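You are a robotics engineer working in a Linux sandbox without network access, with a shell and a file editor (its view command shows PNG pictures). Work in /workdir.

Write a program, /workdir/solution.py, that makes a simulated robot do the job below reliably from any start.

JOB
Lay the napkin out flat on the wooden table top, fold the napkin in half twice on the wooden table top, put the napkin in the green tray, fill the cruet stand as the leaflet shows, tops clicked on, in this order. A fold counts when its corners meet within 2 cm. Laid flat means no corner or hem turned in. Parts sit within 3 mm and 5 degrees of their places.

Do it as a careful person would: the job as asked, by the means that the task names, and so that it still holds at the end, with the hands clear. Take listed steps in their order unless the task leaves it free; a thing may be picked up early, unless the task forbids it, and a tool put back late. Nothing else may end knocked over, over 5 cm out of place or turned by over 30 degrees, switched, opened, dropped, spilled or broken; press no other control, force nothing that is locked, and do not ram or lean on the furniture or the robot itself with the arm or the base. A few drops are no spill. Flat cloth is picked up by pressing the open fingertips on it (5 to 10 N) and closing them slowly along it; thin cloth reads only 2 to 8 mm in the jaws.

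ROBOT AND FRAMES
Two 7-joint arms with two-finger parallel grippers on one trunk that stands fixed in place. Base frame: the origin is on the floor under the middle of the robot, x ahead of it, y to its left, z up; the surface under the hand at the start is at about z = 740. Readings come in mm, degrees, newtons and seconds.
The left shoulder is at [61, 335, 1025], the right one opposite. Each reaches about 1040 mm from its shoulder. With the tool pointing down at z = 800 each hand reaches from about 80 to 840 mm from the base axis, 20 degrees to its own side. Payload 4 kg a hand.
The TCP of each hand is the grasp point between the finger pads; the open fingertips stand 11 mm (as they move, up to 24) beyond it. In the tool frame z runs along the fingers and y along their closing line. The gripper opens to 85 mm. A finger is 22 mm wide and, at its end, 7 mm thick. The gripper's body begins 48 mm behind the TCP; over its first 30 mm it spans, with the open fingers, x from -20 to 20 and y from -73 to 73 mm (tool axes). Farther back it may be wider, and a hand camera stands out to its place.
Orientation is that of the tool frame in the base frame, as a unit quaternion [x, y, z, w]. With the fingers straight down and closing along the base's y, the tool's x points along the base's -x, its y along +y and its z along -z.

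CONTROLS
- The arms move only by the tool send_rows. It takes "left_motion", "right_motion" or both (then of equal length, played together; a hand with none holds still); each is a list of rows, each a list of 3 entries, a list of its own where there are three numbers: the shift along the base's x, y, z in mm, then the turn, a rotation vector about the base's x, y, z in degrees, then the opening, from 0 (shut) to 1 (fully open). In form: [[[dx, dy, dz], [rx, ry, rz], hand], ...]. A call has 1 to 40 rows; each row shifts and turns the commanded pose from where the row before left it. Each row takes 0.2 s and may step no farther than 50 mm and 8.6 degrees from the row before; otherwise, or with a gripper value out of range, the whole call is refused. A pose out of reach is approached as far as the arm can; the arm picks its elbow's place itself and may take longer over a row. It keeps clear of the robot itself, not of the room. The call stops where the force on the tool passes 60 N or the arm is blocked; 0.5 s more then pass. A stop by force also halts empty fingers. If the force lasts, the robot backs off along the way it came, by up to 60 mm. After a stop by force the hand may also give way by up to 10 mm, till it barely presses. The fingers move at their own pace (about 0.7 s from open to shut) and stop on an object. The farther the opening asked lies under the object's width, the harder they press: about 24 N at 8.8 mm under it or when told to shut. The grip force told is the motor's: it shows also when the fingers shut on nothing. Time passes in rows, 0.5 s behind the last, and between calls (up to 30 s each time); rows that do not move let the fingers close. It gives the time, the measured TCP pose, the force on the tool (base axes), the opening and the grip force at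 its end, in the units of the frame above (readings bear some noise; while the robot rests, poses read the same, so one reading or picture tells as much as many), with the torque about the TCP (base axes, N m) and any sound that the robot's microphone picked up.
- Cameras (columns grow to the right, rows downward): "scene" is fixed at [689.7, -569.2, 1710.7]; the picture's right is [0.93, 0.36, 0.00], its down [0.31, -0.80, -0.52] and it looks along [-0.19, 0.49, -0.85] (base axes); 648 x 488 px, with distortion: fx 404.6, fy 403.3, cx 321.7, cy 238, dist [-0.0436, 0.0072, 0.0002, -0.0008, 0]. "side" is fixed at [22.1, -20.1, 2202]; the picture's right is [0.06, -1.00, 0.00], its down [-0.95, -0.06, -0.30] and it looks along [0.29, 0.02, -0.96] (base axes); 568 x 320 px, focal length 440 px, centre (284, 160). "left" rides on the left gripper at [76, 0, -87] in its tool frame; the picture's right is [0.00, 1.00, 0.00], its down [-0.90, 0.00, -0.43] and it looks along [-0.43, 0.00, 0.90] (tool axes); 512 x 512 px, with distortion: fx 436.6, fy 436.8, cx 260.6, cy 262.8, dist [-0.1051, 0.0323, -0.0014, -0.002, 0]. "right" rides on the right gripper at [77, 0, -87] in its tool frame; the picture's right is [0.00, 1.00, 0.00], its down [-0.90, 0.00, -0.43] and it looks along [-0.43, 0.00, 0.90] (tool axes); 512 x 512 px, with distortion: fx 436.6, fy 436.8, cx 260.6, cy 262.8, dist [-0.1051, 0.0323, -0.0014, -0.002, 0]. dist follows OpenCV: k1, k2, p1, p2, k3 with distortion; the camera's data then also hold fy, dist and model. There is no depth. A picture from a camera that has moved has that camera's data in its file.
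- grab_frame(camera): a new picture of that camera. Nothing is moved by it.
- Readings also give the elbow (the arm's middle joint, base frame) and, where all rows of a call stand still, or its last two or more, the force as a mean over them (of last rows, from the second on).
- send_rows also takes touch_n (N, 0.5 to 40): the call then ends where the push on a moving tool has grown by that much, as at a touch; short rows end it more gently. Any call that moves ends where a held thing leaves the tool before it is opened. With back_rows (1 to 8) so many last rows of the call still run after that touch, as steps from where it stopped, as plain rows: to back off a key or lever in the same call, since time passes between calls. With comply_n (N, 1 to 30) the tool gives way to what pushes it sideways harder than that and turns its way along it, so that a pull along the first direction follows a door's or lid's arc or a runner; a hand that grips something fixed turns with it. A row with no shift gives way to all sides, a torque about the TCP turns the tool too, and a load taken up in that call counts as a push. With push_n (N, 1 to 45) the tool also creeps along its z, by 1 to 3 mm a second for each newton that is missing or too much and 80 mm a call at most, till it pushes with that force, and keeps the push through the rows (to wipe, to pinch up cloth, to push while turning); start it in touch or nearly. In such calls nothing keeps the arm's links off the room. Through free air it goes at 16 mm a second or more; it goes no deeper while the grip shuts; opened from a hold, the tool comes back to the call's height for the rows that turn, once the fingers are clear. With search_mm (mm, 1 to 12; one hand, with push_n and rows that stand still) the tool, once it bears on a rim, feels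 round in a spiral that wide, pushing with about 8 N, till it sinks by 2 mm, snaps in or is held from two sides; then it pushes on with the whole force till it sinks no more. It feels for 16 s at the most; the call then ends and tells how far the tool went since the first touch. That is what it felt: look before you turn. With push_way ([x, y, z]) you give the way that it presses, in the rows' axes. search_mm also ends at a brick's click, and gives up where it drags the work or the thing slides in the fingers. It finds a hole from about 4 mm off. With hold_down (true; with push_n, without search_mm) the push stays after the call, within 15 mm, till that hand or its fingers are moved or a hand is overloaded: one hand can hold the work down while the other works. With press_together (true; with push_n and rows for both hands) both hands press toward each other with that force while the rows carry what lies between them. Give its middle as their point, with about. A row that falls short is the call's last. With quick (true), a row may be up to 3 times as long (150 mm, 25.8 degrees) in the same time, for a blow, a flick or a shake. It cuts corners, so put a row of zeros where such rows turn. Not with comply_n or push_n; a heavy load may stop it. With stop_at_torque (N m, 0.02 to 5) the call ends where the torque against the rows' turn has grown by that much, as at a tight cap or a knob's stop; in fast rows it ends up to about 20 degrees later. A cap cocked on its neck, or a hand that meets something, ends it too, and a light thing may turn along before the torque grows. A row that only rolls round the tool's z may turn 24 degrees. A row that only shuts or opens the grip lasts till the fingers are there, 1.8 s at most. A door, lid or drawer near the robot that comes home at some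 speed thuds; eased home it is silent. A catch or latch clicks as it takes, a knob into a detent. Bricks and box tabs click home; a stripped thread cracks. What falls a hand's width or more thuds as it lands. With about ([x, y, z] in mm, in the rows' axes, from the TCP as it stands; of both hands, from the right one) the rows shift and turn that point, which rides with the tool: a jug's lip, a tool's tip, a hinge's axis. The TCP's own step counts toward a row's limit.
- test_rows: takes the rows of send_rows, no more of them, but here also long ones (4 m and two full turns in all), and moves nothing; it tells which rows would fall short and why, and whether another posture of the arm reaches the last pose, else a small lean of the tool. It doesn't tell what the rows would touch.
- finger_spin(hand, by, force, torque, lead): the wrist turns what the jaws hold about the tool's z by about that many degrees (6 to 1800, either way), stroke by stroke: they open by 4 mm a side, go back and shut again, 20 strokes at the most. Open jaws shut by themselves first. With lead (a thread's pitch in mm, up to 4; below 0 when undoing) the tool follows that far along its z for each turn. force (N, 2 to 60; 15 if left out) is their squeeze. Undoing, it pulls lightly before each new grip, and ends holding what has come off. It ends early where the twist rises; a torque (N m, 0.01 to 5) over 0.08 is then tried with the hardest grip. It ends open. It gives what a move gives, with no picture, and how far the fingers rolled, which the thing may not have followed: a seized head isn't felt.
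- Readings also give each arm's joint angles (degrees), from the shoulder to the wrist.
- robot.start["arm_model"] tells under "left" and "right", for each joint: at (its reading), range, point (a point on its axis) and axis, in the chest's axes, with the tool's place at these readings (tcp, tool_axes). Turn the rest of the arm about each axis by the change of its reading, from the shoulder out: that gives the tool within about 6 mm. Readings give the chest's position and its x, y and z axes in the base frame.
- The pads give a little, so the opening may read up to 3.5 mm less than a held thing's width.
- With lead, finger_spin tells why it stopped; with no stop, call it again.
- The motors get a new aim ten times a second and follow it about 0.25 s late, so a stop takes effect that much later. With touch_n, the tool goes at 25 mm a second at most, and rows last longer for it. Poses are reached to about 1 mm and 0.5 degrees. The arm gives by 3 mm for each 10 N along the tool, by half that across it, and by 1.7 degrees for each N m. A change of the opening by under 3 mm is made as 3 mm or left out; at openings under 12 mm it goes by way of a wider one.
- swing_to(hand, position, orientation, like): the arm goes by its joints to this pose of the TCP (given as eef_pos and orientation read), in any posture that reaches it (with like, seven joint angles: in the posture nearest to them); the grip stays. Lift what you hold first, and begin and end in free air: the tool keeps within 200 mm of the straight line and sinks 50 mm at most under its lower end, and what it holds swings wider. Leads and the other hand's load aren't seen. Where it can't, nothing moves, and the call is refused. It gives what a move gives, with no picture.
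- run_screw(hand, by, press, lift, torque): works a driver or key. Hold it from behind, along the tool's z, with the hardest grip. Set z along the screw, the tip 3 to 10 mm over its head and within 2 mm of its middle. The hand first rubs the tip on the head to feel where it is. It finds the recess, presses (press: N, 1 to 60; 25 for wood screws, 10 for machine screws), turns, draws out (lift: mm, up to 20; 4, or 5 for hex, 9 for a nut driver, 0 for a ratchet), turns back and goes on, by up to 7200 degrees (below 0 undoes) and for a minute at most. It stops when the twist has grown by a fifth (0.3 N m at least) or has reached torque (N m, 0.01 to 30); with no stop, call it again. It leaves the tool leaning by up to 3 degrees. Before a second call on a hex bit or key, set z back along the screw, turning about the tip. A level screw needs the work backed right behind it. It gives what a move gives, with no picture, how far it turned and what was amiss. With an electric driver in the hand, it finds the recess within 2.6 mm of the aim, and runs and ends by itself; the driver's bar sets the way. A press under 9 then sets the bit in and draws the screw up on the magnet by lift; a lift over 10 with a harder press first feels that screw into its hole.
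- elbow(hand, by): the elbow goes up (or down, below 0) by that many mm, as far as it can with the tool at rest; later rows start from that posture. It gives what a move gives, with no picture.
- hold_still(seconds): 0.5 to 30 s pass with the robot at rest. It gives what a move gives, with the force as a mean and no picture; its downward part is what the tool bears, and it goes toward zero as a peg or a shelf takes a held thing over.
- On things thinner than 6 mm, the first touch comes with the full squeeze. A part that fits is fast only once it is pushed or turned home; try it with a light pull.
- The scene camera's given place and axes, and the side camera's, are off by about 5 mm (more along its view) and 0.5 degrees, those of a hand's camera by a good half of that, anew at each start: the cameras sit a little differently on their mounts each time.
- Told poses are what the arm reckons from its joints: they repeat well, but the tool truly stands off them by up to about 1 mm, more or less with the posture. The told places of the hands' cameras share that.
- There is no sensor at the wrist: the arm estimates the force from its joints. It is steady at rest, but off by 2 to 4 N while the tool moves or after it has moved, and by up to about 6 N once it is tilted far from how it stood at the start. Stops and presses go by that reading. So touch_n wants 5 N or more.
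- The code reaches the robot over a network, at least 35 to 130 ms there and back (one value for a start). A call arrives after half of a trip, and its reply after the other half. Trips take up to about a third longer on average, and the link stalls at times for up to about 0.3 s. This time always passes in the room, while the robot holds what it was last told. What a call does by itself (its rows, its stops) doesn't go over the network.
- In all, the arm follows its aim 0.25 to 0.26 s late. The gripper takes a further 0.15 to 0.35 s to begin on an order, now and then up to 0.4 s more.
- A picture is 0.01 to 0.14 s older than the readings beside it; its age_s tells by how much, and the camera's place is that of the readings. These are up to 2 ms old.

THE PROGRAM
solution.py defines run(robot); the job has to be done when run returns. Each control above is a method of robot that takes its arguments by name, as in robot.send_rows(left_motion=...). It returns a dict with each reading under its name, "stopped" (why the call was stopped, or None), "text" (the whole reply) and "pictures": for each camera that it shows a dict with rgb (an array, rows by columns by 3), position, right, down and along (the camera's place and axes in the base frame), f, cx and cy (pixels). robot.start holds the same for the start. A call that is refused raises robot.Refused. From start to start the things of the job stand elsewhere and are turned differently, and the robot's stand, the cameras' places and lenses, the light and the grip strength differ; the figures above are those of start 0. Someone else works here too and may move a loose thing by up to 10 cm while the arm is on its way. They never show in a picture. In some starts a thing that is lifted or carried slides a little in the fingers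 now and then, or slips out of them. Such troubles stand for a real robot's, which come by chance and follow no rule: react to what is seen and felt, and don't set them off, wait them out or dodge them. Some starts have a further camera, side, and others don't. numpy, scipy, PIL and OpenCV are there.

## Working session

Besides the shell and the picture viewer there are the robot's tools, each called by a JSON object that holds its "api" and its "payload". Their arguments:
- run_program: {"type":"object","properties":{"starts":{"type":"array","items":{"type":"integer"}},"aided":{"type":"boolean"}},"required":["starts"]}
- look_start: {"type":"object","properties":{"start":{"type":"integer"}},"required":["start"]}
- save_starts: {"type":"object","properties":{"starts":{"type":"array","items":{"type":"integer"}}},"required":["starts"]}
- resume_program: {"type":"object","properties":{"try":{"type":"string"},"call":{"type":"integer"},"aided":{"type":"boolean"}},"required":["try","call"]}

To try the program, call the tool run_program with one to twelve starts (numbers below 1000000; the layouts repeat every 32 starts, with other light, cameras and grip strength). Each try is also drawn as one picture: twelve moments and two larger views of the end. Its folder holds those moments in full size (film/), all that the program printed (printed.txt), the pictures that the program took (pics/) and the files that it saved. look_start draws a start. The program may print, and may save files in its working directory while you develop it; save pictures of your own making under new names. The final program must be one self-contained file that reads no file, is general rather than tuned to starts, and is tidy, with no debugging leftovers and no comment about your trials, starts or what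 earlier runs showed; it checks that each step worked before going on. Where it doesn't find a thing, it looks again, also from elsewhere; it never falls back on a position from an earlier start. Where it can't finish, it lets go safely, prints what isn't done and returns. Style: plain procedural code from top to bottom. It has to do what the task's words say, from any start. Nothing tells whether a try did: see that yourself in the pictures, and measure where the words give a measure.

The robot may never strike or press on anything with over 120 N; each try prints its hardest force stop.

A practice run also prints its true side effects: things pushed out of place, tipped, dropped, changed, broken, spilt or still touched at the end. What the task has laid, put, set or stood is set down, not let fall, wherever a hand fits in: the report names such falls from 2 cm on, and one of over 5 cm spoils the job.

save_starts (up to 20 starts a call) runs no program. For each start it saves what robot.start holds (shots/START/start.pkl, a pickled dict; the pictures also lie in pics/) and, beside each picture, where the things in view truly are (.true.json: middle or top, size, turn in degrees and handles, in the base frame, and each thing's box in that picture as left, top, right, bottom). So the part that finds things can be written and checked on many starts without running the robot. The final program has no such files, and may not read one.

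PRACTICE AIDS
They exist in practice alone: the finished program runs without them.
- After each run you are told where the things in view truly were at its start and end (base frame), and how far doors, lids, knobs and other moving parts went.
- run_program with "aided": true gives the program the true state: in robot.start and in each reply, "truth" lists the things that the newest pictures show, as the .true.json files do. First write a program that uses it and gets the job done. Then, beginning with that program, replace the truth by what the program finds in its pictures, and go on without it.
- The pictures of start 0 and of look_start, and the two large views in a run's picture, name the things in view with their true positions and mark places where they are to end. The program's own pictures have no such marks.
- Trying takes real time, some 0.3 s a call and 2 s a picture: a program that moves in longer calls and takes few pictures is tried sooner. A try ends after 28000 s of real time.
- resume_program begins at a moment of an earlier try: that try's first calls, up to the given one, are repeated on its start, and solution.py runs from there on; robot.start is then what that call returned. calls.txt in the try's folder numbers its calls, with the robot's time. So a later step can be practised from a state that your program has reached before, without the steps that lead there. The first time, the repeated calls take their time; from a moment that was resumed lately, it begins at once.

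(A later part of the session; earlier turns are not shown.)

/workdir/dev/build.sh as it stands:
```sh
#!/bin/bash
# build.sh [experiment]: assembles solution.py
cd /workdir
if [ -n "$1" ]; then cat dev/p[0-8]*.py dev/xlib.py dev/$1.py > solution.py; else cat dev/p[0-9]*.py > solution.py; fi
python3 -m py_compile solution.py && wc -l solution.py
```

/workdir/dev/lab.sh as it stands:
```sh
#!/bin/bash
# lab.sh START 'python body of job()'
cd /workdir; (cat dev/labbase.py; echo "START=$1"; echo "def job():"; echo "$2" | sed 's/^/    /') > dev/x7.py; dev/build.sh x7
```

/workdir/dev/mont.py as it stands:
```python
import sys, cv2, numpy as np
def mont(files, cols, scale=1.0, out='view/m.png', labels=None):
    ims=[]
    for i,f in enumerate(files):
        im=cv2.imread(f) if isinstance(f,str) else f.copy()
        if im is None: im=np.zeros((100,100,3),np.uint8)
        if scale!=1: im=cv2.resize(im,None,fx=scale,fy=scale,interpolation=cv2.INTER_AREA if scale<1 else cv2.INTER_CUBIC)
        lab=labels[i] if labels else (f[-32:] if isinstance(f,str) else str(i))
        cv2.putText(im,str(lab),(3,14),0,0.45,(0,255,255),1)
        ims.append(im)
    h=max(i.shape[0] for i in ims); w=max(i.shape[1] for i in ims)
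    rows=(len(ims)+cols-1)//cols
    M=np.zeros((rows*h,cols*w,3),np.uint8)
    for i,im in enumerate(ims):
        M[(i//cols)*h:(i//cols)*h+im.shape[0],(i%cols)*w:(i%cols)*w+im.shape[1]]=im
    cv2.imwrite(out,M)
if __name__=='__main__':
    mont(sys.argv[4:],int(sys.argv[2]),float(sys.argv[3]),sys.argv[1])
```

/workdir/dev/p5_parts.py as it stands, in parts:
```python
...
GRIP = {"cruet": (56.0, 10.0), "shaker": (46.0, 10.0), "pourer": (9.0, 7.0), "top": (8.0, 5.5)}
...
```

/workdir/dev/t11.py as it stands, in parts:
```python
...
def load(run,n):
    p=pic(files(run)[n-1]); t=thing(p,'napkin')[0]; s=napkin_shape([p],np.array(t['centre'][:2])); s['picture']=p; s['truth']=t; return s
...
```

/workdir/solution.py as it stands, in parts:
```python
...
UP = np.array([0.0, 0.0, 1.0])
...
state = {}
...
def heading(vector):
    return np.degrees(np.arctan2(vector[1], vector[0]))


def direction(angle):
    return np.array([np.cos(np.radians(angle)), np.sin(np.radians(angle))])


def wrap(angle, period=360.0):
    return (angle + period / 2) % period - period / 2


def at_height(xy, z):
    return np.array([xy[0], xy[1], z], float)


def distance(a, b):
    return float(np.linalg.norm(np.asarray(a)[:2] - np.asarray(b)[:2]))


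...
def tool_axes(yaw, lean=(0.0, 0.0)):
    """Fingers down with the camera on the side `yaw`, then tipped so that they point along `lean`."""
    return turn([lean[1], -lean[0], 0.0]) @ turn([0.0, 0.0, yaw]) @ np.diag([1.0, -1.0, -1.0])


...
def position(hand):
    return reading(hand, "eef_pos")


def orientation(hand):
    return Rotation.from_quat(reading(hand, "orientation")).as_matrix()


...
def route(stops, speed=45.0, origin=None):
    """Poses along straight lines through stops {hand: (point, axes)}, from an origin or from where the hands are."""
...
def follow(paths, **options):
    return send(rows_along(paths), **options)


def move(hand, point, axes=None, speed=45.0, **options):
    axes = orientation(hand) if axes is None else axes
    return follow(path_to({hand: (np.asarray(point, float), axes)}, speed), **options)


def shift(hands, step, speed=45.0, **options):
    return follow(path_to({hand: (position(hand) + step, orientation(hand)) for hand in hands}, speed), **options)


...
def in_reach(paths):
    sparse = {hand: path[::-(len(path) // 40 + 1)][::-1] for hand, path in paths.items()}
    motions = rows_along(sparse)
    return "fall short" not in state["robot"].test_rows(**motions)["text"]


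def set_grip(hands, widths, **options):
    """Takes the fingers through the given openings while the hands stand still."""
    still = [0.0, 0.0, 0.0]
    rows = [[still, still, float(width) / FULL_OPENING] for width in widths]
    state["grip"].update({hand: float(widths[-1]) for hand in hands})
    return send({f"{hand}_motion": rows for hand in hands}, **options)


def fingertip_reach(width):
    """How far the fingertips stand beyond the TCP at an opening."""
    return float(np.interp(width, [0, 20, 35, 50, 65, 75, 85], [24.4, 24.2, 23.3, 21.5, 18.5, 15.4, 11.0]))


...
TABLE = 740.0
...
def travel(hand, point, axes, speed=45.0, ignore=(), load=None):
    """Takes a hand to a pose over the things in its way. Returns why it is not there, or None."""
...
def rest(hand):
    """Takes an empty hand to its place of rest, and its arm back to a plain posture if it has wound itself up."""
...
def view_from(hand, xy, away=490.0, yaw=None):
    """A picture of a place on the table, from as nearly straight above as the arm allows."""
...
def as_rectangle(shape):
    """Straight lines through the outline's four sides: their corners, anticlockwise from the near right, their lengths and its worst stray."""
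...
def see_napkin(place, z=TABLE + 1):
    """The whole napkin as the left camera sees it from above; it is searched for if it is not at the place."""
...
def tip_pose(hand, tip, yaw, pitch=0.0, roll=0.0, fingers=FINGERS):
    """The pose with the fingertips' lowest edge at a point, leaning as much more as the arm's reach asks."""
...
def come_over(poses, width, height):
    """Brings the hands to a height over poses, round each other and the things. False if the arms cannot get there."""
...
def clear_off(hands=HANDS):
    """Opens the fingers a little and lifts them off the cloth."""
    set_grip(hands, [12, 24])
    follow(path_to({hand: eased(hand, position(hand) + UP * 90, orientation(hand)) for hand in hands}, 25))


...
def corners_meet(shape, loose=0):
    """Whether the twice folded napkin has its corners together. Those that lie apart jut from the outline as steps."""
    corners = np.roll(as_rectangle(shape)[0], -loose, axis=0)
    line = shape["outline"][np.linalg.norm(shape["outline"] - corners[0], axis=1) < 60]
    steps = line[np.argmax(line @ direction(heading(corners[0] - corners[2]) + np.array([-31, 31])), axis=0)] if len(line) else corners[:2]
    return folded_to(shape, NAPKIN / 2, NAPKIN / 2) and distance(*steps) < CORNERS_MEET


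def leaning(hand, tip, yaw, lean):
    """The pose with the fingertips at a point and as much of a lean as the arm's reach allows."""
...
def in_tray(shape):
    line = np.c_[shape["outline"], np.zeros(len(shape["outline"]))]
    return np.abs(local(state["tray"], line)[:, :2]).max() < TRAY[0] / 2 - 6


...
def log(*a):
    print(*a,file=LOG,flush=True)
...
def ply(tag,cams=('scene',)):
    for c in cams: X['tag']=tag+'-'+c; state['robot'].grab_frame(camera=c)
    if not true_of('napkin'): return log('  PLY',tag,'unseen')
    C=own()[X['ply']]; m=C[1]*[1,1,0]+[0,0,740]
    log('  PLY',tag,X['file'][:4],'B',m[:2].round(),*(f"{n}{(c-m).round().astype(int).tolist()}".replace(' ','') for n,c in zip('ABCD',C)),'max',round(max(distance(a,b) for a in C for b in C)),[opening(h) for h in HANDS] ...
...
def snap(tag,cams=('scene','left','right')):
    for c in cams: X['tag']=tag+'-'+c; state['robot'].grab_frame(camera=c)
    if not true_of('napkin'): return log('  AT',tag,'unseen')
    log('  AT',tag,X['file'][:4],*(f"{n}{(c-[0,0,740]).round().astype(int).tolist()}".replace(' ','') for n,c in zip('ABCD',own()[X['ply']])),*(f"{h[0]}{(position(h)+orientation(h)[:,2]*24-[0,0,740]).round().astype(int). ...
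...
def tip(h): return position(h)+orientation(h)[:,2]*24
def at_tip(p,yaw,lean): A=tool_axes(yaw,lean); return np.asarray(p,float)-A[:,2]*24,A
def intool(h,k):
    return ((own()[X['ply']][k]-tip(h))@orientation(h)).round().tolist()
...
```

```bash
cd /workdir
ls; ls shots | head -40; python3 - <<'E'
import json,glob
for s in sorted(glob.glob('shots/*'),key=lambda s:int(s.split('/')[1]))[:32]:
    f=glob.glob(s+'/pics/*scene.true.json')+glob.glob(s+'/*scene.true.json')
    T=json.load(open(f[0])); T=T if isinstance(T,list) else T.get('things',T)
    if s.endswith('/0'): print([ (t['name']) for t in T]); print([t for t in T if 'table' in t['name'] or 'board' in t['name']])
    print(s,[(t['name'][:6],t.get('centre',t.get('top')),t.get('yaw')) for t in T if 'table' in t['name'] or 'board' in t['name'] or 'tray' in t['name']])
E
```

```text
__pycache__
dev
pics
runs
shots
solution.py
start0
view
0
1
10
11
12
13
14
15
16
17
18
19
2
20
21
22
23
24
25
26
27
28
29
3
30
31
4
5
6
7
8
9
['napkin', 'wooden table top', 'napkin tray', 'cruet stand', 'oil cruet', 'vinegar cruet', 'cheese shaker', 'chili shaker', 'pourer', 'pourer', 'shaker top', 'shaker top', 'white serving board', 'green tray', 'cruet leaflet']
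[{'name': 'wooden table top', 'top': [635.0, -135.0, 740.0], 'size': [1280.0, 800.0], 'yaw': -90.0}, {'name': 'white serving board', 'centre': [475.0, -275.0, 744.0], 'size': [230.0, 340.0, 8.0], 'yaw': -90.0, 'tilt': 0, 'foot_top_z': [740.0, 748.0], 'box': [198, 282, 359, 390]}]
shots/0 [('wooden', [635.0, -135.0, 740.0], -90.0), ('napkin', [421.0, 302.0, 745.0], -91.0), ('white ', [475.0, -275.0, 744.0], -90.0), ('green ', [421.0, 302.0, 751.0], -91.0)]
shots/1 [('wooden', [585.0, -185.0, 740.0], -90.0), ('napkin', [325.0, 255.0, 745.0], -80.0), ('white ', [425.0, -325.0, 744.0], -90.0), ('green ', [325.0, 255.0, 751.0], -80.0)]
shots/2 [('wooden', [585.0, -285.0, 740.0], -90.0), ('napkin', [332.0, 219.0, 745.0], -90.0), ('white ', [425.0, -425.0, 744.0], -90.0), ('green ', [332.0, 219.0, 751.0], -90.0)]
shots/3 [('wooden', [585.0, -235.0, 740.0], -90.0), ('napkin', [356.0, 223.0, 745.0], -94.0), ('white ', [425.0, -375.0, 744.0], -90.0), ('green ', [356.0, 223.0, 751.0], -94.0)]
shots/4 [('wooden', [585.0, -135.0, 740.0], -90.0), ('napkin', [374.0, 308.0, 745.0], -91.0), ('white ', [425.0, -275.0, 744.0], -90.0), ('green ', [374.0, 308.0, 751.0], -91.0)]
shots/5 [('wooden', [635.0, -185.0, 740.0], -90.0), ('napkin', [379.0, 282.0, 745.0], -93.0), ('white ', [475.0, -325.0, 744.0], -90.0), ('green ', [379.0, 282.0, 751.0], -93.0)]
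shots/6 [('wooden', [635.0, -235.0, 740.0], -90.0), ('napkin', [388.0, 253.0, 745.0], -79.0), ('white ', [475.0, -375.0, 744.0], -90.0), ('green ', [388.0, 253.0, 751.0], -79.0)]
shots/7 [('wooden', [735.0, -335.0, 740.0], -90.0), ('napkin', [493.0, 130.0, 745.0], -94.0), ('green ', [493.0, 130.0, 751.0], -94.0), ('white ', [575.0, -475.0, 744.0], -90.0)]
shots/8 [('wooden', [685.0, -185.0, 740.0], -90.0), ('napkin', [442.0, 267.0, 745.0], -95.0), ('white ', [525.0, -325.0, 744.0], -90.0), ('green ', [442.0, 267.0, 751.0], -95.0)]
shots/9 [('wooden', [585.0, -185.0, 740.0], -90.0), ('napkin', [334.0, 277.0, 745.0], -86.0), ('white ', [425.0, -325.0, 744.0], -90.0), ('green ', [334.0, 277.0, 751.0], -86.0)]
shots/10 [('wooden', [585.0, -235.0, 740.0], -90.0), ('napkin', [328.0, 274.0, 745.0], -82.0), ('white ', [425.0, -375.0, 744.0], -90.0), ('green ', [328.0, 274.0, 751.0], -82.0)]
shots/11 [('wooden', [635.0, -135.0, 740.0], -90.0), ('napkin', [394.0, 336.0, 745.0], -85.0), ('white ', [476.0, -272.0, 744.0], -92.0), ('green ', [394.0, 336.0, 751.0], -85.0)]
shots/12 [('wooden', [685.0, -135.0, 740.0], -90.0), ('napkin', [417.0, 305.0, 745.0], -96.0), ('white ', [525.0, -275.0, 744.0], -90.0), ('green ', [417.0, 305.0, 751.0], -96.0)]
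shots/13 [('wooden', [585.0, -185.0, 740.0], -90.0), ('napkin', [312.0, 302.0, 745.0], -90.0), ('white ', [425.0, -325.0, 744.0], -90.0), ('green ', [312.0, 302.0, 751.0], -90.0)]
shots/14 [('wooden', [635.0, -235.0, 740.0], -90.0), ('napkin', [385.0, 245.0, 745.0], -107.0), ('white ', [475.0, -375.0, 744.0], -90.0), ('green ', [385.0, 245.0, 751.0], -107.0)]
shots/15 [('wooden', [685.0, -235.0, 740.0], -90.0), ('napkin', [448.0, 214.0, 745.0], -93.0), ('white ', [525.0, -375.0, 744.0], -90.0), ('green ', [448.0, 214.0, 751.0], -93.0)]
shots/16 [('wooden', [685.0, -185.0, 740.0], -90.0), ('napkin', [420.0, 278.0, 745.0], -91.0), ('white ', [525.0, -325.0, 744.0], -90.0), ('green ', [420.0, 278.0, 751.0], -91.0)]
shots/17 [('wooden', [585.0, -285.0, 740.0], -90.0), ('napkin', [348.0, 163.0, 745.0], -93.0), ('white ', [425.0, -425.0, 744.0], -90.0), ('green ', [348.0, 163.0, 751.0], -93.0)]
shots/18 [('wooden', [585.0, -285.0, 740.0], -90.0), ('napkin', [340.0, 204.0, 745.0], -102.0), ('white ', [425.0, -425.0, 744.0], -90.0), ('green ', [340.0, 204.0, 751.0], -102.0)]
shots/19 [('wooden', [635.0, -135.0, 740.0], -90.0), ('napkin', [367.0, 357.0, 745.0], -94.0), ('white ', [475.0, -275.0, 744.0], -90.0), ('green ', [367.0, 357.0, 751.0], -94.0)]
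shots/20 [('wooden', [585.0, -285.0, 740.0], -90.0), ('napkin', [319.0, 152.0, 745.0], -97.0), ('white ', [425.0, -425.0, 744.0], -90.0), ('green ', [319.0, 152.0, 751.0], -97.0)]
shots/21 [('wooden', [685.0, -185.0, 740.0], -90.0), ('napkin', [458.0, 308.0, 745.0], -88.0), ('white ', [525.0, -325.0, 744.0], -90.0), ('green ', [458.0, 308.0, 751.0], -88.0)]
shots/22 [('wooden', [685.0, -135.0, 740.0], -90.0), ('napkin', [441.0, 361.0, 745.0], -82.0), ('white ', [525.0, -275.0, 744.0], -90.0), ('green ', [441.0, 361.0, 751.0], -82.0)]
shots/23 [('wooden', [735.0, -285.0, 740.0], -90.0), ('napkin', [470.0, 215.0, 745.0], -84.0), ('white ', [575.0, -425.0, 744.0], -90.0), ('green ', [470.0, 215.0, 751.0], -84.0)]
shots/24 [('wooden', [735.0, -285.0, 740.0], -90.0), ('napkin', [472.0, 190.0, 745.0], -90.0), ('green ', [472.0, 190.0, 751.0], -90.0), ('white ', [575.0, -425.0, 744.0], -90.0)]
shots/25 [('wooden', [635.0, -135.0, 740.0], -90.0), ('napkin', [384.0, 302.0, 745.0], -98.0), ('white ', [475.0, -275.0, 744.0], -90.0), ('green ', [384.0, 302.0, 751.0], -98.0)]
shots/26 [('wooden', [585.0, -235.0, 740.0], -90.0), ('napkin', [314.0, 250.0, 745.0], -84.0), ('white ', [417.0, -375.0, 744.0], -88.0), ('green ', [314.0, 250.0, 751.0], -84.0)]
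shots/27 [('wooden', [585.0, -285.0, 740.0], -90.0), ('napkin', [353.0, 199.0, 745.0], -96.0), ('green ', [353.0, 199.0, 751.0], -96.0), ('white ', [425.0, -425.0, 744.0], -90.0)]
shots/28 [('wooden', [685.0, -185.0, 740.0], -90.0), ('napkin', [419.0, 323.0, 745.0], -88.0), ('white ', [525.0, -325.0, 744.0], -90.0), ('green ', [419.0, 323.0, 751.0], -88.0)]
shots/29 [('wooden', [585.0, -185.0, 740.0], -90.0), ('napkin', [321.0, 276.0, 745.0], -88.0), ('white ', [425.0, -325.0, 744.0], -90.0), ('green ', [321.0, 276.0, 751.0], -88.0)]
shots/30 [('wooden', [585.0, -185.0, 740.0], -90.0), ('napkin', [342.0, 260.0, 745.0], -98.0), ('white ', [425.0, -325.0, 744.0], -90.0), ('green ', [342.0, 260.0, 751.0], -98.0)]
shots/31 [('wooden', [735.0, -335.0, 740.0], -90.0), ('napkin', [476.0, 109.0, 745.0], -78.0), ('white ', [575.0, -475.0, 744.0], -90.0), ('green ', [476.0, 109.0, 751.0], -78.0)]
```

```bash
cd /workdir && sed -n 75,105p dev/p6_cloth.py; cat dev/p8_job.py dev/p9_run.py; cat dev/p4_survey.py
```

```text
            sides.append([vy, -vx, vy * x - vx * y])
        corners = np.array([np.linalg.lstsq(pair[:, :2], pair[:, 2], rcond=None)[0]
                            for pair in np.stack([np.roll(sides, 1, axis=0), sides], 1)])
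    stray = max(abs(cv2.pointPolygonTest(corners.astype(np.float32), point.tolist(), True)) for point in line[::3])
    gaps = np.linalg.norm(line[:, None] - corners, axis=2).min(0)
    return corners, np.linalg.norm(np.roll(corners, -1, axis=0) - corners, axis=1), max(stray, gaps.max() - 3)


def open_share(shape):
    return len(shape["cells"]) / NAPKIN ** 2


def nothing_turned_in(shape):
    """Whether the spread napkin shows its own corners and hems. Opposite hems differ in colour; one turned in shows the wrong one."""
    rough = as_rectangle(shape)[0]
    corners = [corner_near(shape["picture"], point, heading(after - point), 9) for point, after in zip(rough, np.roll(rough, -1, axis=0))]
    points, reds = (np.array([corner[key] for corner in corners]) for key in ("point", "red"))
    colours_fit = all(reds[:, 0] == np.roll(reds[:, 1], -1)) and all(reds[:, 0] != np.roll(reds[:, 0], 2))
    dent = max(cv2.pointPolygonTest(points.astype(np.float32), point.tolist(), True) for point in shape["outline"][::3])
    shortest = np.linalg.norm(points - np.roll(points, 1, axis=0), axis=1).min()
    return colours_fit and min(corner["score"] for corner in corners) > 0.22 and dent < 11 and shortest > NAPKIN - 16


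def hem_middle(picture, first, second):
    """The napkin's own middle on the side from one corner to the next: the nearest place where its stripes change."""
    along, middle = unit(second - first), (first + second) / 2
    offsets, depths = np.arange(-2 * STRIPE, 2 * STRIPE, 0.5), np.arange(3, 3 + 2 * STRIPE)
    places = at_height(middle, TABLE + 1) + offsets[:, None, None] * at_height(along, 0) + depths[:, None] * np.cross(UP, at_height(along, 0))
    profile = sample(softened(picture, "redness", 0.5), project(picture, places)).mean(1)
    reddest = np.angle((profile - profile.mean()) @ np.exp(1j * np.pi * offsets / STRIPE)) * STRIPE / np.pi
    return middle + along * wrap(reddest + STRIPE / 2, STRIPE)


# ---------------------------------------------------------------- the job

def clear_work_area():
    """Moves the bottles and the stand out of the strip where the napkin is to be spread."""
    if "stand" not in state:
        uncover_stand()
        rest("left")
    for name in KINDS:
        persist(park_part, name)
    uncover_stand()
    rest("left")
    persist(park_stand)


def let_go_safely():
    """Sets down whatever the hands still hold and lifts them."""
    for hand in HANDS:
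        if state["grip"][hand] == 0:
            shift([hand], UP * (TABLE + 15 - position(hand)[2]), 8, touch_n=7)
            set_grip([hand], [min(opening(hand) + 24, FULL_OPENING)])
            withdraw(hand, 70)
    state.pop("held", None)


def attempt(what, step, *arguments):
    """Takes a step of the job; where it fails, lets go and tells what is not done."""
    try:
        step(*arguments)
    except (Unfinished, state["robot"].Refused) as reason:
        print(f"Not done: {what} ({reason})")
        let_go_safely()
        return False
    return True


def run(robot):
    state.update(robot=robot, reply=robot.start, grip=dict.fromkeys(HANDS, FULL_OPENING), cameras={}, placed=[], clicks=0,
                 random=np.random.default_rng(0))
    if attempt("any of the job", first_look):
        attempt("clearing a place for the napkin", clear_work_area)
        attempt("the napkin", do_napkin)
        attempt("the cruet stand", fill_stand)
        for hand in HANDS:
            rest(hand)


# ---------------------------------------------------------------- keeping track of things

# The least score at which a thing counts as seen.
SURE = {"cruet": 0.4, "shaker": 0.42, "top": 0.62, "pourer": 0.5, "stand": 0.16}
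# Places over the table, from the board's middle, from which the right camera looks for things.
VIEWPOINTS = [(40, -220), (40, 120), (-90, -60), (190, -120), (-90, -330), (20, 330), (190, -380)]
REST = {"left": np.array([480.0, 400.0, 1050.0]), "right": np.array([480.0, -430.0, 1050.0])}


def rest(hand):
    """Takes an empty hand to its place of rest, and its arm back to a plain posture if it has wound itself up."""
    state["grip"][hand] = FULL_OPENING
    stuck = travel(hand, REST[hand], tool_axes(0.0))
    if stuck:
        withdraw(hand, max(1020 - position(hand)[2], 0))
    joints = reading(hand, "joint angles")
    if (stuck or min(joints[1], joints[5]) < 0 or abs(joints[4]) > 100) and position(hand)[2] > 960:
        pose = {"position": REST[hand].tolist(), "orientation": Rotation.from_matrix(tool_axes(0.0)).as_quat().tolist()}
        state["reply"] = state["robot"].swing_to(hand=hand, **pose, like=[0, 20, 0, 80, 0, 80, 0])


def view_from(hand, xy, away=490.0, yaw=None):
    """A picture of a place on the table, from as nearly straight above as the arm allows."""
    state["grip"][hand] = FULL_OPENING
    outward = direction(bearing(hand, xy))
    for tilt in sorted(range(-45, 46, 5), key=abs):
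        camera = at_height(xy + outward * away * np.sin(np.radians(tilt)), TABLE + away * np.cos(np.radians(tilt)))
        pose = looking_down(camera, heading(outward) if yaw is None else yaw, -outward * tilt)
        if comfortable(hand, *pose) and hand_room([pose], FULL_OPENING) > 20 and not travel(hand, *pose):
            break
    return look(hand)


def look_closely(point, yaw, ignore=(), load=None):
    """A picture of a point from the nearest that has room, with the camera on the side `yaw` if it can be."""
    poses = []
    for swing in sorted(range(-180, 180, 30), key=abs):
        for away in (170, 230):
            axes = tool_axes(yaw + swing)
            for _ in range(3):
                axes = eased("right", point - axes @ [-40, 0, away], axes)[1]
            pose = point - axes @ [-40, 0, away], axes
            if comfortable("right", *pose):
                poses.append((min(hand_room([pose], state["grip"]["right"], ignore, load), 20), pose))
    for _, pose in sorted(poses, key=lambda entry: -entry[0])[:6]:
        stopped = travel("right", *pose, ignore=ignore, load=load)
        if stopped != OUT_OF_REACH:
            if stopped and load is not None:
                raise Lost
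            return look("right")
    raise Unfinished("a thing lies out of the right hand's reach")


def sightings(pictures, name):
    """The places where the pictures show a loose part of this name's kind, the surest first."""
    places = [middle_of(name)[:2]] if name in state else []
    places += [place for picture in pictures for place in likely_places(picture, name)]
    avoid = [(state["stand"]["foot"], STAND[0] / 2)] if "stand" in state else []
    found = []
    for part in find_part(pictures, name, places, avoid):
        part["middle"] = part["foot"] + part["axis"] * MIDDLE[KINDS[name]]
        if part["score"] > SURE[KINDS[name]] and all(distance(part["middle"], other["middle"]) > 16 for other in found):
            found.append(part)
    return found


def twin_of(name):
    return next((other for other in KINDS if other != name and KINDS[other] == KINDS[name] and name.split()[1] == other.split()[1]
                 and KINDS[name] in ("top", "pourer")), None)


def note_parts(pictures):
    """Notes where the pictures show the parts that are still loose."""
    loose = [name for name in KINDS if name not in state["placed"]]
    for name in loose:
        twins = [other for other in loose if other in (name, twin_of(name))]
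        if name == twins[0]:
            found = sightings(pictures, name)
            for other in twins:
                state.pop(other, None)
            state.update(zip(twins, found))


def note_stand(stand):
    """Keeps the count of the wells as the stand is seen anew."""
    if "stand" in state:
        stand["yaw"] = state["stand"]["yaw"] + wrap(stand["yaw"] - state["stand"]["yaw"], 90)
    state["stand"] = stand
    for name in state["placed"]:
        state[name] = {"foot": seat_of(name), "axis": UP}


def survey(wanted=(), pictures=()):
    """Looks over the table, and on from other places as long as a wanted thing is missing."""
    pictures = list(pictures)
    for count, offset in enumerate(VIEWPOINTS, 1):
        pictures.append(view_from("right", state["board"]["foot"][:2] + offset))
        if count >= 2:
            stand = search_stand(pictures)
            if stand["score"] > SURE["stand"]:
                note_stand(stand)
            note_parts(pictures)
            if all(name in state for name in wanted):
                return pictures
    raise Unfinished("not found: " + ", ".join(name for name in wanted if name not in state))


def first_look():
    """Finds the board, the tray and the leaflet from high above, then all the loose things."""
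    follow(path_to({"left": (np.array([450.0, 200.0, 1200.0]), tool_axes(bearing("left", [450, 200]))),
                    "right": (np.array([450.0, -450.0, 1200.0]), tool_axes(bearing("right", [450, -450])))}))
    for hand in HANDS:
        raise_elbow(hand)
    pictures = []
    for x, left, right in ((570, 130, -500), (600, 230, -380), (570, 40, -600)):
        follow(path_to({"left": looking_down(np.array([x, left, 1400.0])), "right": looking_down(np.array([x, right, 1400.0]))}))
        pictures += [look(hand) for hand in HANDS]
        state["board"] = find_patch(pictures, "grey", BOARD, TABLE + BOARD[2], np.array([500, -375]), 200, (-4, 0, 4))
        near = state["board"]["foot"][:2] + [-80, 610]
        state["tray"] = find_patch(pictures, "tray", TRAY, TABLE + TRAY[2] - 2, near, 150, range(-30, 31, 5))
        state["leaflet"] = find_leaflet(pictures)
        if all(state[name]["score"] > 0.45 for name in ("board", "tray", "leaflet")):
            break
    else:
        raise Unfinished("the board, the tray or the leaflet was not found")
    rest("left")
    survey((), pictures)


def locate(name, yaw):
    """Fixes the place of a loose part from close by; searches for it if it is no longer where it was."""
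    state["grip"]["right"] = FULL_OPENING
    for _ in range(5):
        if name not in state:
            survey([name])
        expected, twin = middle_of(name), twin_of(name)
        found = sightings([look_closely(expected, yaw)], name)
        if twin in state and len(found) == 1 and distance(found[0]["middle"], middle_of(twin)) < 12 < distance(found[0]["middle"], expected):
            found = []
        if not found:
            del state[name]
            continue
        found.sort(key=lambda part: distance(part["middle"], expected))
        state[name] = found[0]
        if len(found) > 1 and twin and twin not in state["placed"]:
            state[twin] = found[1]
        if distance(found[0]["middle"], expected) < 35:
            return
    raise Unfinished(f"the {name} was not found")


def locate_stand(yaw, ignore=(), load=None):
    """Fixes the stand's place from close by; with a load in the hand it only notes a clear change."""
    for _ in range(4):
        expected = state["stand"]
        pictures = [look_closely(expected["foot"] + UP * (STAND[2] + 40 * bool(state["placed"])), yaw, ignore, load)]
        stand = find_stand(pictures, grid_about(expected["foot"], 8, 4, expected["yaw"] + np.arange(-4, 5, 4)))
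        wider = find_stand(pictures, grid_about(expected["foot"], 112, 7, range(0, 90, 9))) if stand["score"] < 0.22 else stand
        if wider["score"] > max(stand["score"] + 0.05, SURE["stand"]):
            note_stand(wider)
        elif stand["score"] > SURE["stand"] or load is not None:
            if load is None:
                note_stand(stand)
            return
        else:
            survey()
            yaw += 60
    raise Unfinished("the stand was not found")
```

```bash
cd /workdir && cat > dev/jc.txt <<'E'
rest("right")
s=see_napkin(np.array([466.,73])); ply("start")
c=as_rectangle(s)[0]; mid=c.mean(0); theta=45; edge=285
corner=np.array([edge-43.,20]); goal=corner+direction(theta)*distance(c[1],mid); angle=wrap(theta-heading(mid-c[1]))
start,end=(tip_pose("left",at_height(p,TABLE+14),y,fingers=11) for p,y in((mid,-angle),(goal,0)))
come_over({"left":start},85,20); move("left",*start,speed=10); set_grip(["left"],[85]*6,push_n=5)
move("left",at_height(end[0],position("left")[2]),end[1],speed=12,push_n=5); shift(["left"],UP*60,25)
view_from("left",corner+[30,40],400,0.0); snap("over",("scene",))
for dx in (0,-100):
  for y in (-60,20,100,180):
    log(dx,y,*(f"{th}/{ln}:{'ok' if in_reach(route([{'left':at_tip([edge-18+dx,y,900],th-90,direction(th)*ln)},{'left':at_tip([edge-18+dx,y,715],th-90,direction(th)*ln)}])) else 'NO'}" for th in (45,70,90) for ln in (35,50)))
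th,ln=75,48; d=direction(th); A=tool_axes(th-90,d*ln); w=70
low=at_height(corner+[24,32],TABLE+4); n=A[:,1]*np.sign(A[2,1])
def pose(lowtip,w): return lowtip+n*w/2-A[:,2]*fingertip_reach(w),A
state["grip"]["left"]=w
p0=low-UP*(w*n[2]-6)
log("travel",travel("left",*pose(p0-at_height(d*45,-90),w)))
follow(route([{"left":pose(p0-at_height(d*45,0),w)},{"left":pose(p0,w)}],14)); snap("under",("scene","left"))
for k in (56,42,28,14,0):
    state["grip"]["left"]=k; follow({"left":[pose(low-UP*max(k*n[2]-6,0),k)]*2})
set_grip(["left"],[0,0]); snap("gripped",("scene","left")); log([intool("left",k) for k in range(4)])
t=tip("left"); T=state["tray"]["foot"][:2]; e=direction(47)
follow(route([{"left":at_tip(t+[10,10,90],th-90,d*30)},{"left":leaning("left",t+[100,70,235],-43,e*0)}],20)); snap("hang",("scene","left")); log([intool("left",k) for k in range(4)])
follow(route([{"left":tip_pose("left",at_height(T-e*125,TABLE+235),-43)}],25))
for a,b in ((0,.3),(.4,.7),(.8,1)):
    follow(route([{"left":leaning("left",at_height(T+e*(-125+205*u),TABLE+16+178*(1-u**1.3)),-43,-e*(10+30*u))} for u in np.arange(a,b+.01,.1)],14)); snap(f"lay{b}",("scene","left"))
set_grip(["left"],[8,14]); move("left",position("left")-orientation("left")[:,2]*38,speed=10); clear_off(["left"])
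s=see_napkin(T,TABLE+9); ply("TRAY"); log(corners_meet(s,2),in_tray(s))
E
dev/lab.sh 149 "$(cat dev/jc.txt)"; python3 -c "import ast;ast.parse(open('/workdir/solution.py').read())"
```

```text
2189 solution.py
```

{"api": "resume_program", "payload": {"try": "055_start149", "call": 141, "aided": true}}

```text
start 149: the program ran to its end; ended at 311 s after 100 calls; force stops 0; side effects: none; picture: runs/059_start149/film.png
truly, at the start (base frame, mm): napkin middle [448.0, -28.0, 754.0], its own corners [[425.0, 10.0, 741.0], [473.0, 49.0, 769.0], [588.0, -18.0, 741.0], [373.0, -118.0, 741.0]], 34% lying open; wooden table top top [685.0, -185.0, 740.0], turned -90.0 degrees; napkin tray top [458.0, 308.0, 745.0], turned -88.0 degrees; cruet stand middle [450.0, -285.0, 761.0], turned -90.0 degrees; oil cruet middle [557.0, -149.0, 794.0], turned -166.0 degrees; vinegar cruet middle [580.0, -523.0, 794.0], turned -85.0 degrees; cheese shaker middle [644.0, -231.0, 784.0], turned 170.0 degrees; chili shaker middle [562.0, -319.0, 784.0], turned 56.0 degrees; pourer middle [503.0, -527.0, 753.0], turned 74.0 degrees; pourer middle [440.0, -530.0, 753.0], turned 68.0 degrees; shaker top middle [549.0, -422.0, 756.0], turned 5.0 degrees; shaker top middle [764.0, -344.0, 748.0], turned -21.0 degrees; white serving board middle [525.0, -325.0, 744.0], turned -90.0 degrees; green tray middle [458.0, 308.0, 751.0], turned -88.0 degrees
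truly, at the end (base frame, mm): napkin middle [496.0, 313.0, 754.0], its own corners [[549.0, 400.0, 749.0], [550.0, 396.0, 751.0], [550.0, 404.0, 746.0], [545.0, 399.0, 747.0]], 22% lying open; wooden table top top [685.0, -185.0, 740.0], turned -90.0 degrees; napkin tray top [458.0, 308.0, 745.0], turned -88.0 degrees; cruet stand middle [450.0, -285.0, 761.0], turned -90.0 degrees; oil cruet middle [653.0, -319.0, 802.0], turned -166.0 degrees; vinegar cruet middle [580.0, -523.0, 794.0], turned -85.0 degrees; cheese shaker middle [638.0, -407.0, 784.0], turned 169.0 degrees; chili shaker middle [562.0, -319.0, 784.0], turned 56.0 degrees; pourer middle [503.0, -527.0, 753.0], turned 74.0 degrees; pourer middle [440.0, -530.0, 753.0], turned 68.0 degrees; shaker top middle [549.0, -422.0, 756.0], turned 5.0 degrees; shaker top middle [764.0, -344.0, 748.0], turned -21.0 degrees; white serving board middle [525.0, -325.0, 744.0], turned -90.0 degrees; green tray middle [458.0, 308.0, 751.0], turned -88.0 degrees
  SEE n001.png 0.26 gap 8 st3 sides [162. 157. 161. 161.] z [2. 1. 4. 3.] top 754.0 mid [466.  72.]
  PLY start x002 B [543.  -6.] A[-4,2,3] B[0,0,4] C[2,2,1] D[4,0,2] max 8 [85.2, 85.2]
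  AT over x004 A[255,15,-12] B[253,13,-12] C[256,8,-15] D[253,7,-15] l[279,23,265]o85.2 r[480,-430,286]o85.2 gap 375 c17
0 -60 45/35:ok 45/50:NO 70/35:ok 70/50:ok 90/35:ok 90/50:NO
0 20 45/35:ok 45/50:ok 70/35:ok 70/50:ok 90/35:ok 90/50:ok
0 100 45/35:ok 45/50:ok 70/35:ok 70/50:ok 90/35:ok 90/50:ok
0 180 45/35:ok 45/50:ok 70/35:ok 70/50:ok 90/35:ok 90/50:ok
-100 -60 45/35:NO 45/50:NO 70/35:NO 70/50:NO 90/35:NO 90/50:NO
-100 20 45/35:NO 45/50:NO 70/35:NO 70/50:NO 90/35:NO 90/50:NO
-100 100 45/35:NO 45/50:NO 70/35:NO 70/50:NO 90/35:NO 90/50:NO
-100 180 45/35:NO 45/50:NO 70/35:NO 70/50:NO 90/35:NO 90/50:NO
travel None
  AT under x006 A[252,18,-9] B[251,15,-8] C[252,16,-10] D[251,16,-10] l[273,79,-20]o70.4 r[480,-430,286]o85.2 gap 329 c70
  AT gripped x008 A[255,25,36] B[254,22,39] C[259,19,38] D[258,20,38] l[271,52,8]o2.8 r[480,-430,286]o85.2 gap 307 c78
[[-8.0, -1.0, -41.0], [-8.0, -1.0, -46.0], [-2.0, 1.0, -46.0], [-4.0, 0.0, -46.0]]
  AT hang x010 A[366,128,282] B[367,128,287] C[368,124,289] D[368,125,289] l[371,122,242]o2.8 r[480,-430,286]o85.2 gap 409 c81
[[-8.0, -1.0, -40.0], [-7.0, -1.0, -45.0], [-3.0, 1.0, -47.0], [-4.0, 0.0, -47.0]]
  AT lay0.3 x012 A[419,276,195] B[421,277,199] C[423,274,202] D[422,275,201] l[415,261,157]o2.8 r[480,-430,286]o85.2 gap 583 c85
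  AT lay0.7 x014 A[479,342,116] B[481,344,119] C[484,342,123] D[483,342,122] l[470,322,81]o2.8 r[480,-430,286]o85.2 gap 683 c88
  AT lay1 x016 A[526,390,48] B[528,392,51] C[532,390,55] D[531,391,54] l[513,366,18]o2.8 r[480,-430,286]o85.2 gap 766 c91
  SEE n017.png 0.22 gap 8 st14 sides [149. 121. 159. 174.] z [ 9. 11.  6.  7.] top 782.0 mid [493. 313.]
  PLY TRAY x018 B [550. 404.] A[-5,-5,7] B[0,0,6] C[0,-8,11] D[-1,-4,9] max 8 [85.2, 85.2]
  MEET False 0.22 gap 8 st14 [4, 6, 6] [[549, 400, 9], [550, 396, 11], [550, 404, 6], [545, 399, 7]]
False False
DONE job t310 real 375
```

```bash
cd /workdir && R=runs/059_start149; ls $R | tr '\n' ' '; python3 dev/mont.py view/a.png 4 0.75 $R/x003*.png $R/x007*.png $R/x009*.png $R/x011*.png $R/x013*.png $R/x015*.png $R/x016*.png $R/n017.png; grep "test:" $R/log.txt | cut -c1-200 | sort | uniq -c | sort -rn | head -30; tail -22 $R/joints.txt | cut -c1-110
```

```text
calls.txt film film.png joints.txt log.txt n001.png n017.png pics printed.txt solution.py x001_see_napkin.json x001_see_napkin.png x002_start-scene.json x002_start-scene.png x003_start-scene.json x003_start-scene.png x004_over-scene.json x004_over-scene.png x005_under-scene.json x005_under-scene.png x006_under-left.json x006_under-left.png x007_gripped-scene.json x007_gripped-scene.png x008_gripped-left.json x008_gripped-left.png x009_hang-scene.json x009_hang-scene.png x010_hang-left.json x010_hang-left.png x011_lay0.3-scene.json x011_lay0.3-scene.png x012_lay0.3-left.json x012_lay0.3-left.png x013_lay0.7-scene.json x013_lay0.7-scene.png x014_lay0.7-left.json x014_lay0.7-left.png x015_lay1-scene.json x015_lay1-scene.png x016_lay1-left.json x016_lay1-left.png x017_see_napkin.json x017_see_napkin.png x018_TRAY-scene.json x018_TRAY-scene.png       7     test: left hand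 would fall short: row 9, 10 (row 9: the arm would meet the robot's body; short by 9.0 mm and 0.0 degrees; no clear posture reaches the last pose from here) [ 49.  12. -28. 102.  28
      7     test: left hand would fall short: row 10, 11 (row 10: the arm would meet the robot's body; short by 23.0 mm and 0.0 degrees; no clear posture reaches the last pose from here) [ 49.  12. -28. 102. 
      4     test: left hand would fall short: row 10, 11 (row 10: the arm would meet the robot's body; short by 11.0 mm and 0.0 degrees; no clear posture reaches the last pose from here) [ 49.  12. -28. 102. 
      3     test: left hand would fall short: row 11, 12 (row 11: the arm would meet the robot's body; short by 23.0 mm and 0.0 degrees; no clear posture reaches the last pose from here) [ 49.  12. -28. 102. 
      1     test: left hand would fall short: row 8, 9, 10, 11, 12 (row 8: the arm would meet the other arm; short by 5.0 mm and 0.0 degrees; another posture of the arm reaches the last po [ 49.  12. -28. 102
      1     test: left hand would fall short: row 8, 9, 10 (row 8: the arm would meet the other arm; short by 5.0 mm and 0.0 degrees; no clear posture reaches the last pose from here) [ 49.  12. -28. 102.  28
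      1     test: left hand would fall short: row 6, 7, 8, 9, 10, 11 (row 6: the arm would meet the other arm; short by 10.0 mm and 3.0 degrees; no clear posture reaches the last pose from [ 49.  12. -28. 102
      1     test: left hand would fall short: row 6, 7, 12 (row 6: the arm would meet the robot's body; short by 18.0 mm and 5.0 degrees; no clear posture reaches the last pose from here) [ 49.  12. -28. 102.
      1     test: left hand would fall short: row 6 (row 6: joint 6 at its end ; short by 8.0 mm and 2.0 degrees; another posture of the arm reaches the last pose) [ 49.  12. -28. 102.  28.  73. -85.]
11 send_rows 261.9 l [466.  73. 756.] [  32.   45.   -1.   99.    1.   36. -124.] r [ 480. -430. 1050.] [-13. 
12 send_rows 266.3 l [322.  99. 753.] [ 29.  38. -17. 125.  31.  20. -72.] r [ 480. -430. 1050.] [-13.  17.   
13 send_rows 267.5 l [321.  99. 811.] [ 23.  31. -25. 123.  25.  31. -66.] r [ 480. -430. 1050.] [-13.  17.   
15 send_rows 269.6 l [ 271.   20. 1027.] [ 49.  12. -28. 102.  28.  73. -85.] r [ 480. -430. 1050.] [-13.  17.
67 send_rows 276.1 l [258.  19. 824.] [ 62.  58. -24.  83.  35.  93. -84.] r [ 480. -430. 1050.] [-13.  17.   
68 send_rows 278.9 l [268.  62. 736.] [ 60.  64. -21.  91.  39.  80. -89.] r [ 480. -430. 1050.] [-13.  17.   
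71 send_rows 280.1 l [266.  56. 741.] [ 61.  64. -21.  90.  39.  81. -88.] r [ 480. -430. 1050.] [-13.  17.   
72 send_rows 281.6 l [264.  51. 750.] [ 61.  64. -22.  89.  38.  83. -88.] r [ 480. -430. 1050.] [-13.  17.   
73 send_rows 283.1 l [262.  43. 754.] [ 62.  64. -22.  88.  38.  84. -87.] r [ 480. -430. 1050.] [-13.  17.   
74 send_rows 284.7 l [261.  39. 759.] [ 62.  63. -22.  87.  37.  85. -87.] r [ 480. -430. 1050.] [-13.  17.   
75 send_rows 286.4 l [266.  35. 764.] [ 62.  63. -21.  86.  38.  85. -87.] r [ 480. -430. 1050.] [-13.  17.   
76 send_rows 287.4 l [266.  35. 764.] [ 62.  63. -21.  86.  38.  85. -87.] r [ 480. -430. 1050.] [-13.  17.   
79 send_rows 291.2 l [ 371.  122. 1006.] [ -6.  18. -50. 100.  14.  69.  -6.] r [ 480. -430. 1050.] [-13.  17.
82 send_rows 293.6 l [ 375.  216. 1000.] [-19.  17. -48. 102.  10.  72.  11.] r [ 480. -430. 1050.] [-13.  17.
83 send_rows 296.2 l [420. 267. 919.] [-32.  34. -46. 101.   8.  65.  28.] r [ 480. -430. 1050.] [-13.  17.   
86 send_rows 299.2 l [478. 331. 842.] [-35.  54. -42.  84.  11.  74.  38.] r [ 480. -430. 1050.] [-13.  17.   
89 send_rows 301.8 l [524. 377. 776.] [-33.  71. -38.  61.  12.  88.  46.] r [ 480. -430. 1050.] [-13.  17.   
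92 send_rows 303.8 l [523. 378. 775.] [-33.  71. -38.  62.  12.  88.  46.] r [ 480. -430. 1050.] [-13.  17.   
93 send_rows 305.2 l [540. 396. 804.] [-33.  71. -38.  55.  12.  94.  47.] r [ 480. -430. 1050.] [-13.  17.   
94 send_rows 306.8 l [540. 395. 804.] [-33.  70. -38.  55.  11.  94.  47.] r [ 480. -430. 1050.] [-13.  17.   
95 send_rows 308.2 l [540. 395. 894.] [-33.  64. -39.  52.   8. 103.  45.] r [ 480. -430. 1050.] [-13.  17.   
97 send_rows 310.5 l [ 522.  298. 1135.] [-15.  19. -31.  70.  13.  89. -13.] r [ 480. -430. 1050.] [-13.  17.
```

View /workdir/view/a.png

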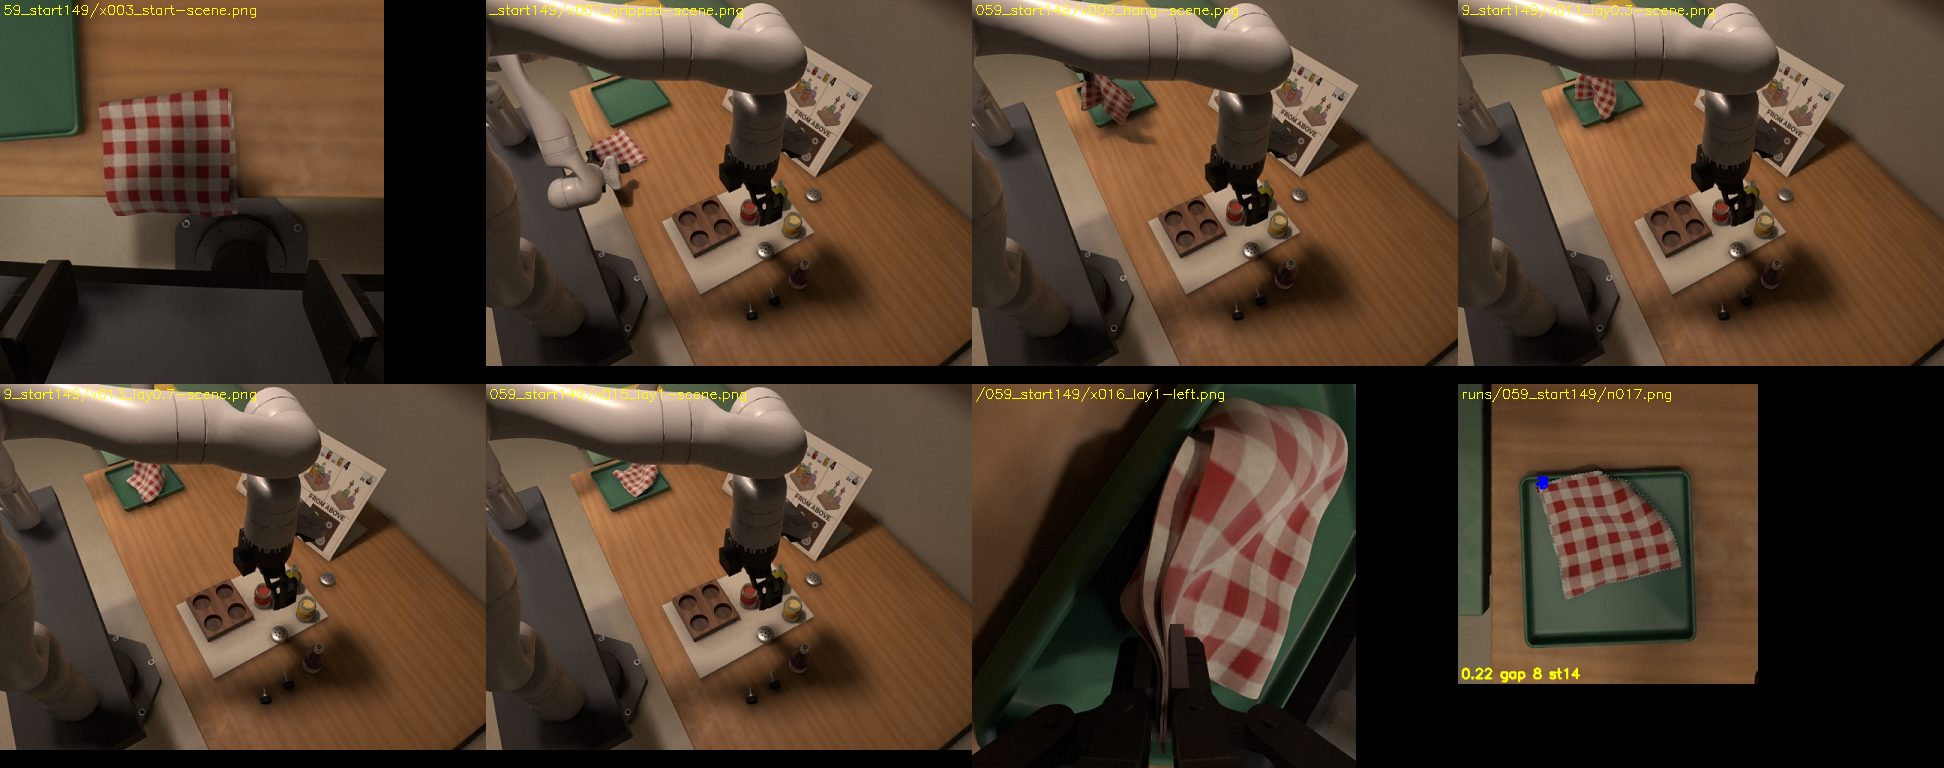

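```bash
cd /workdir
R=runs/059_start149; python3 dev/mont.py view/a.png 5 0.75 $R/x006*.png $R/x008*.png $R/x010*.png $R/x012*.png $R/x014*.png; python3 - <<'E'
import cv2,numpy as np,glob
R='/workdir/runs/059_start149/'
ims=[cv2.resize(cv2.imread(glob.glob(R+f'x{n:03d}*.png')[0])[y:y+128,x:x+128],None,fx=3,fy=3,interpolation=cv2.INTER_CUBIC) for n,x,y in((5,110,140),(7,110,140),(9,120,60),(11,130,60),(13,140,60))]
cv2.imwrite('/workdir/view/a.png',np.vstack([cv2.imread('/workdir/view/a.png'),np.hstack(ims)]))
E
```

```text
(no output)
```

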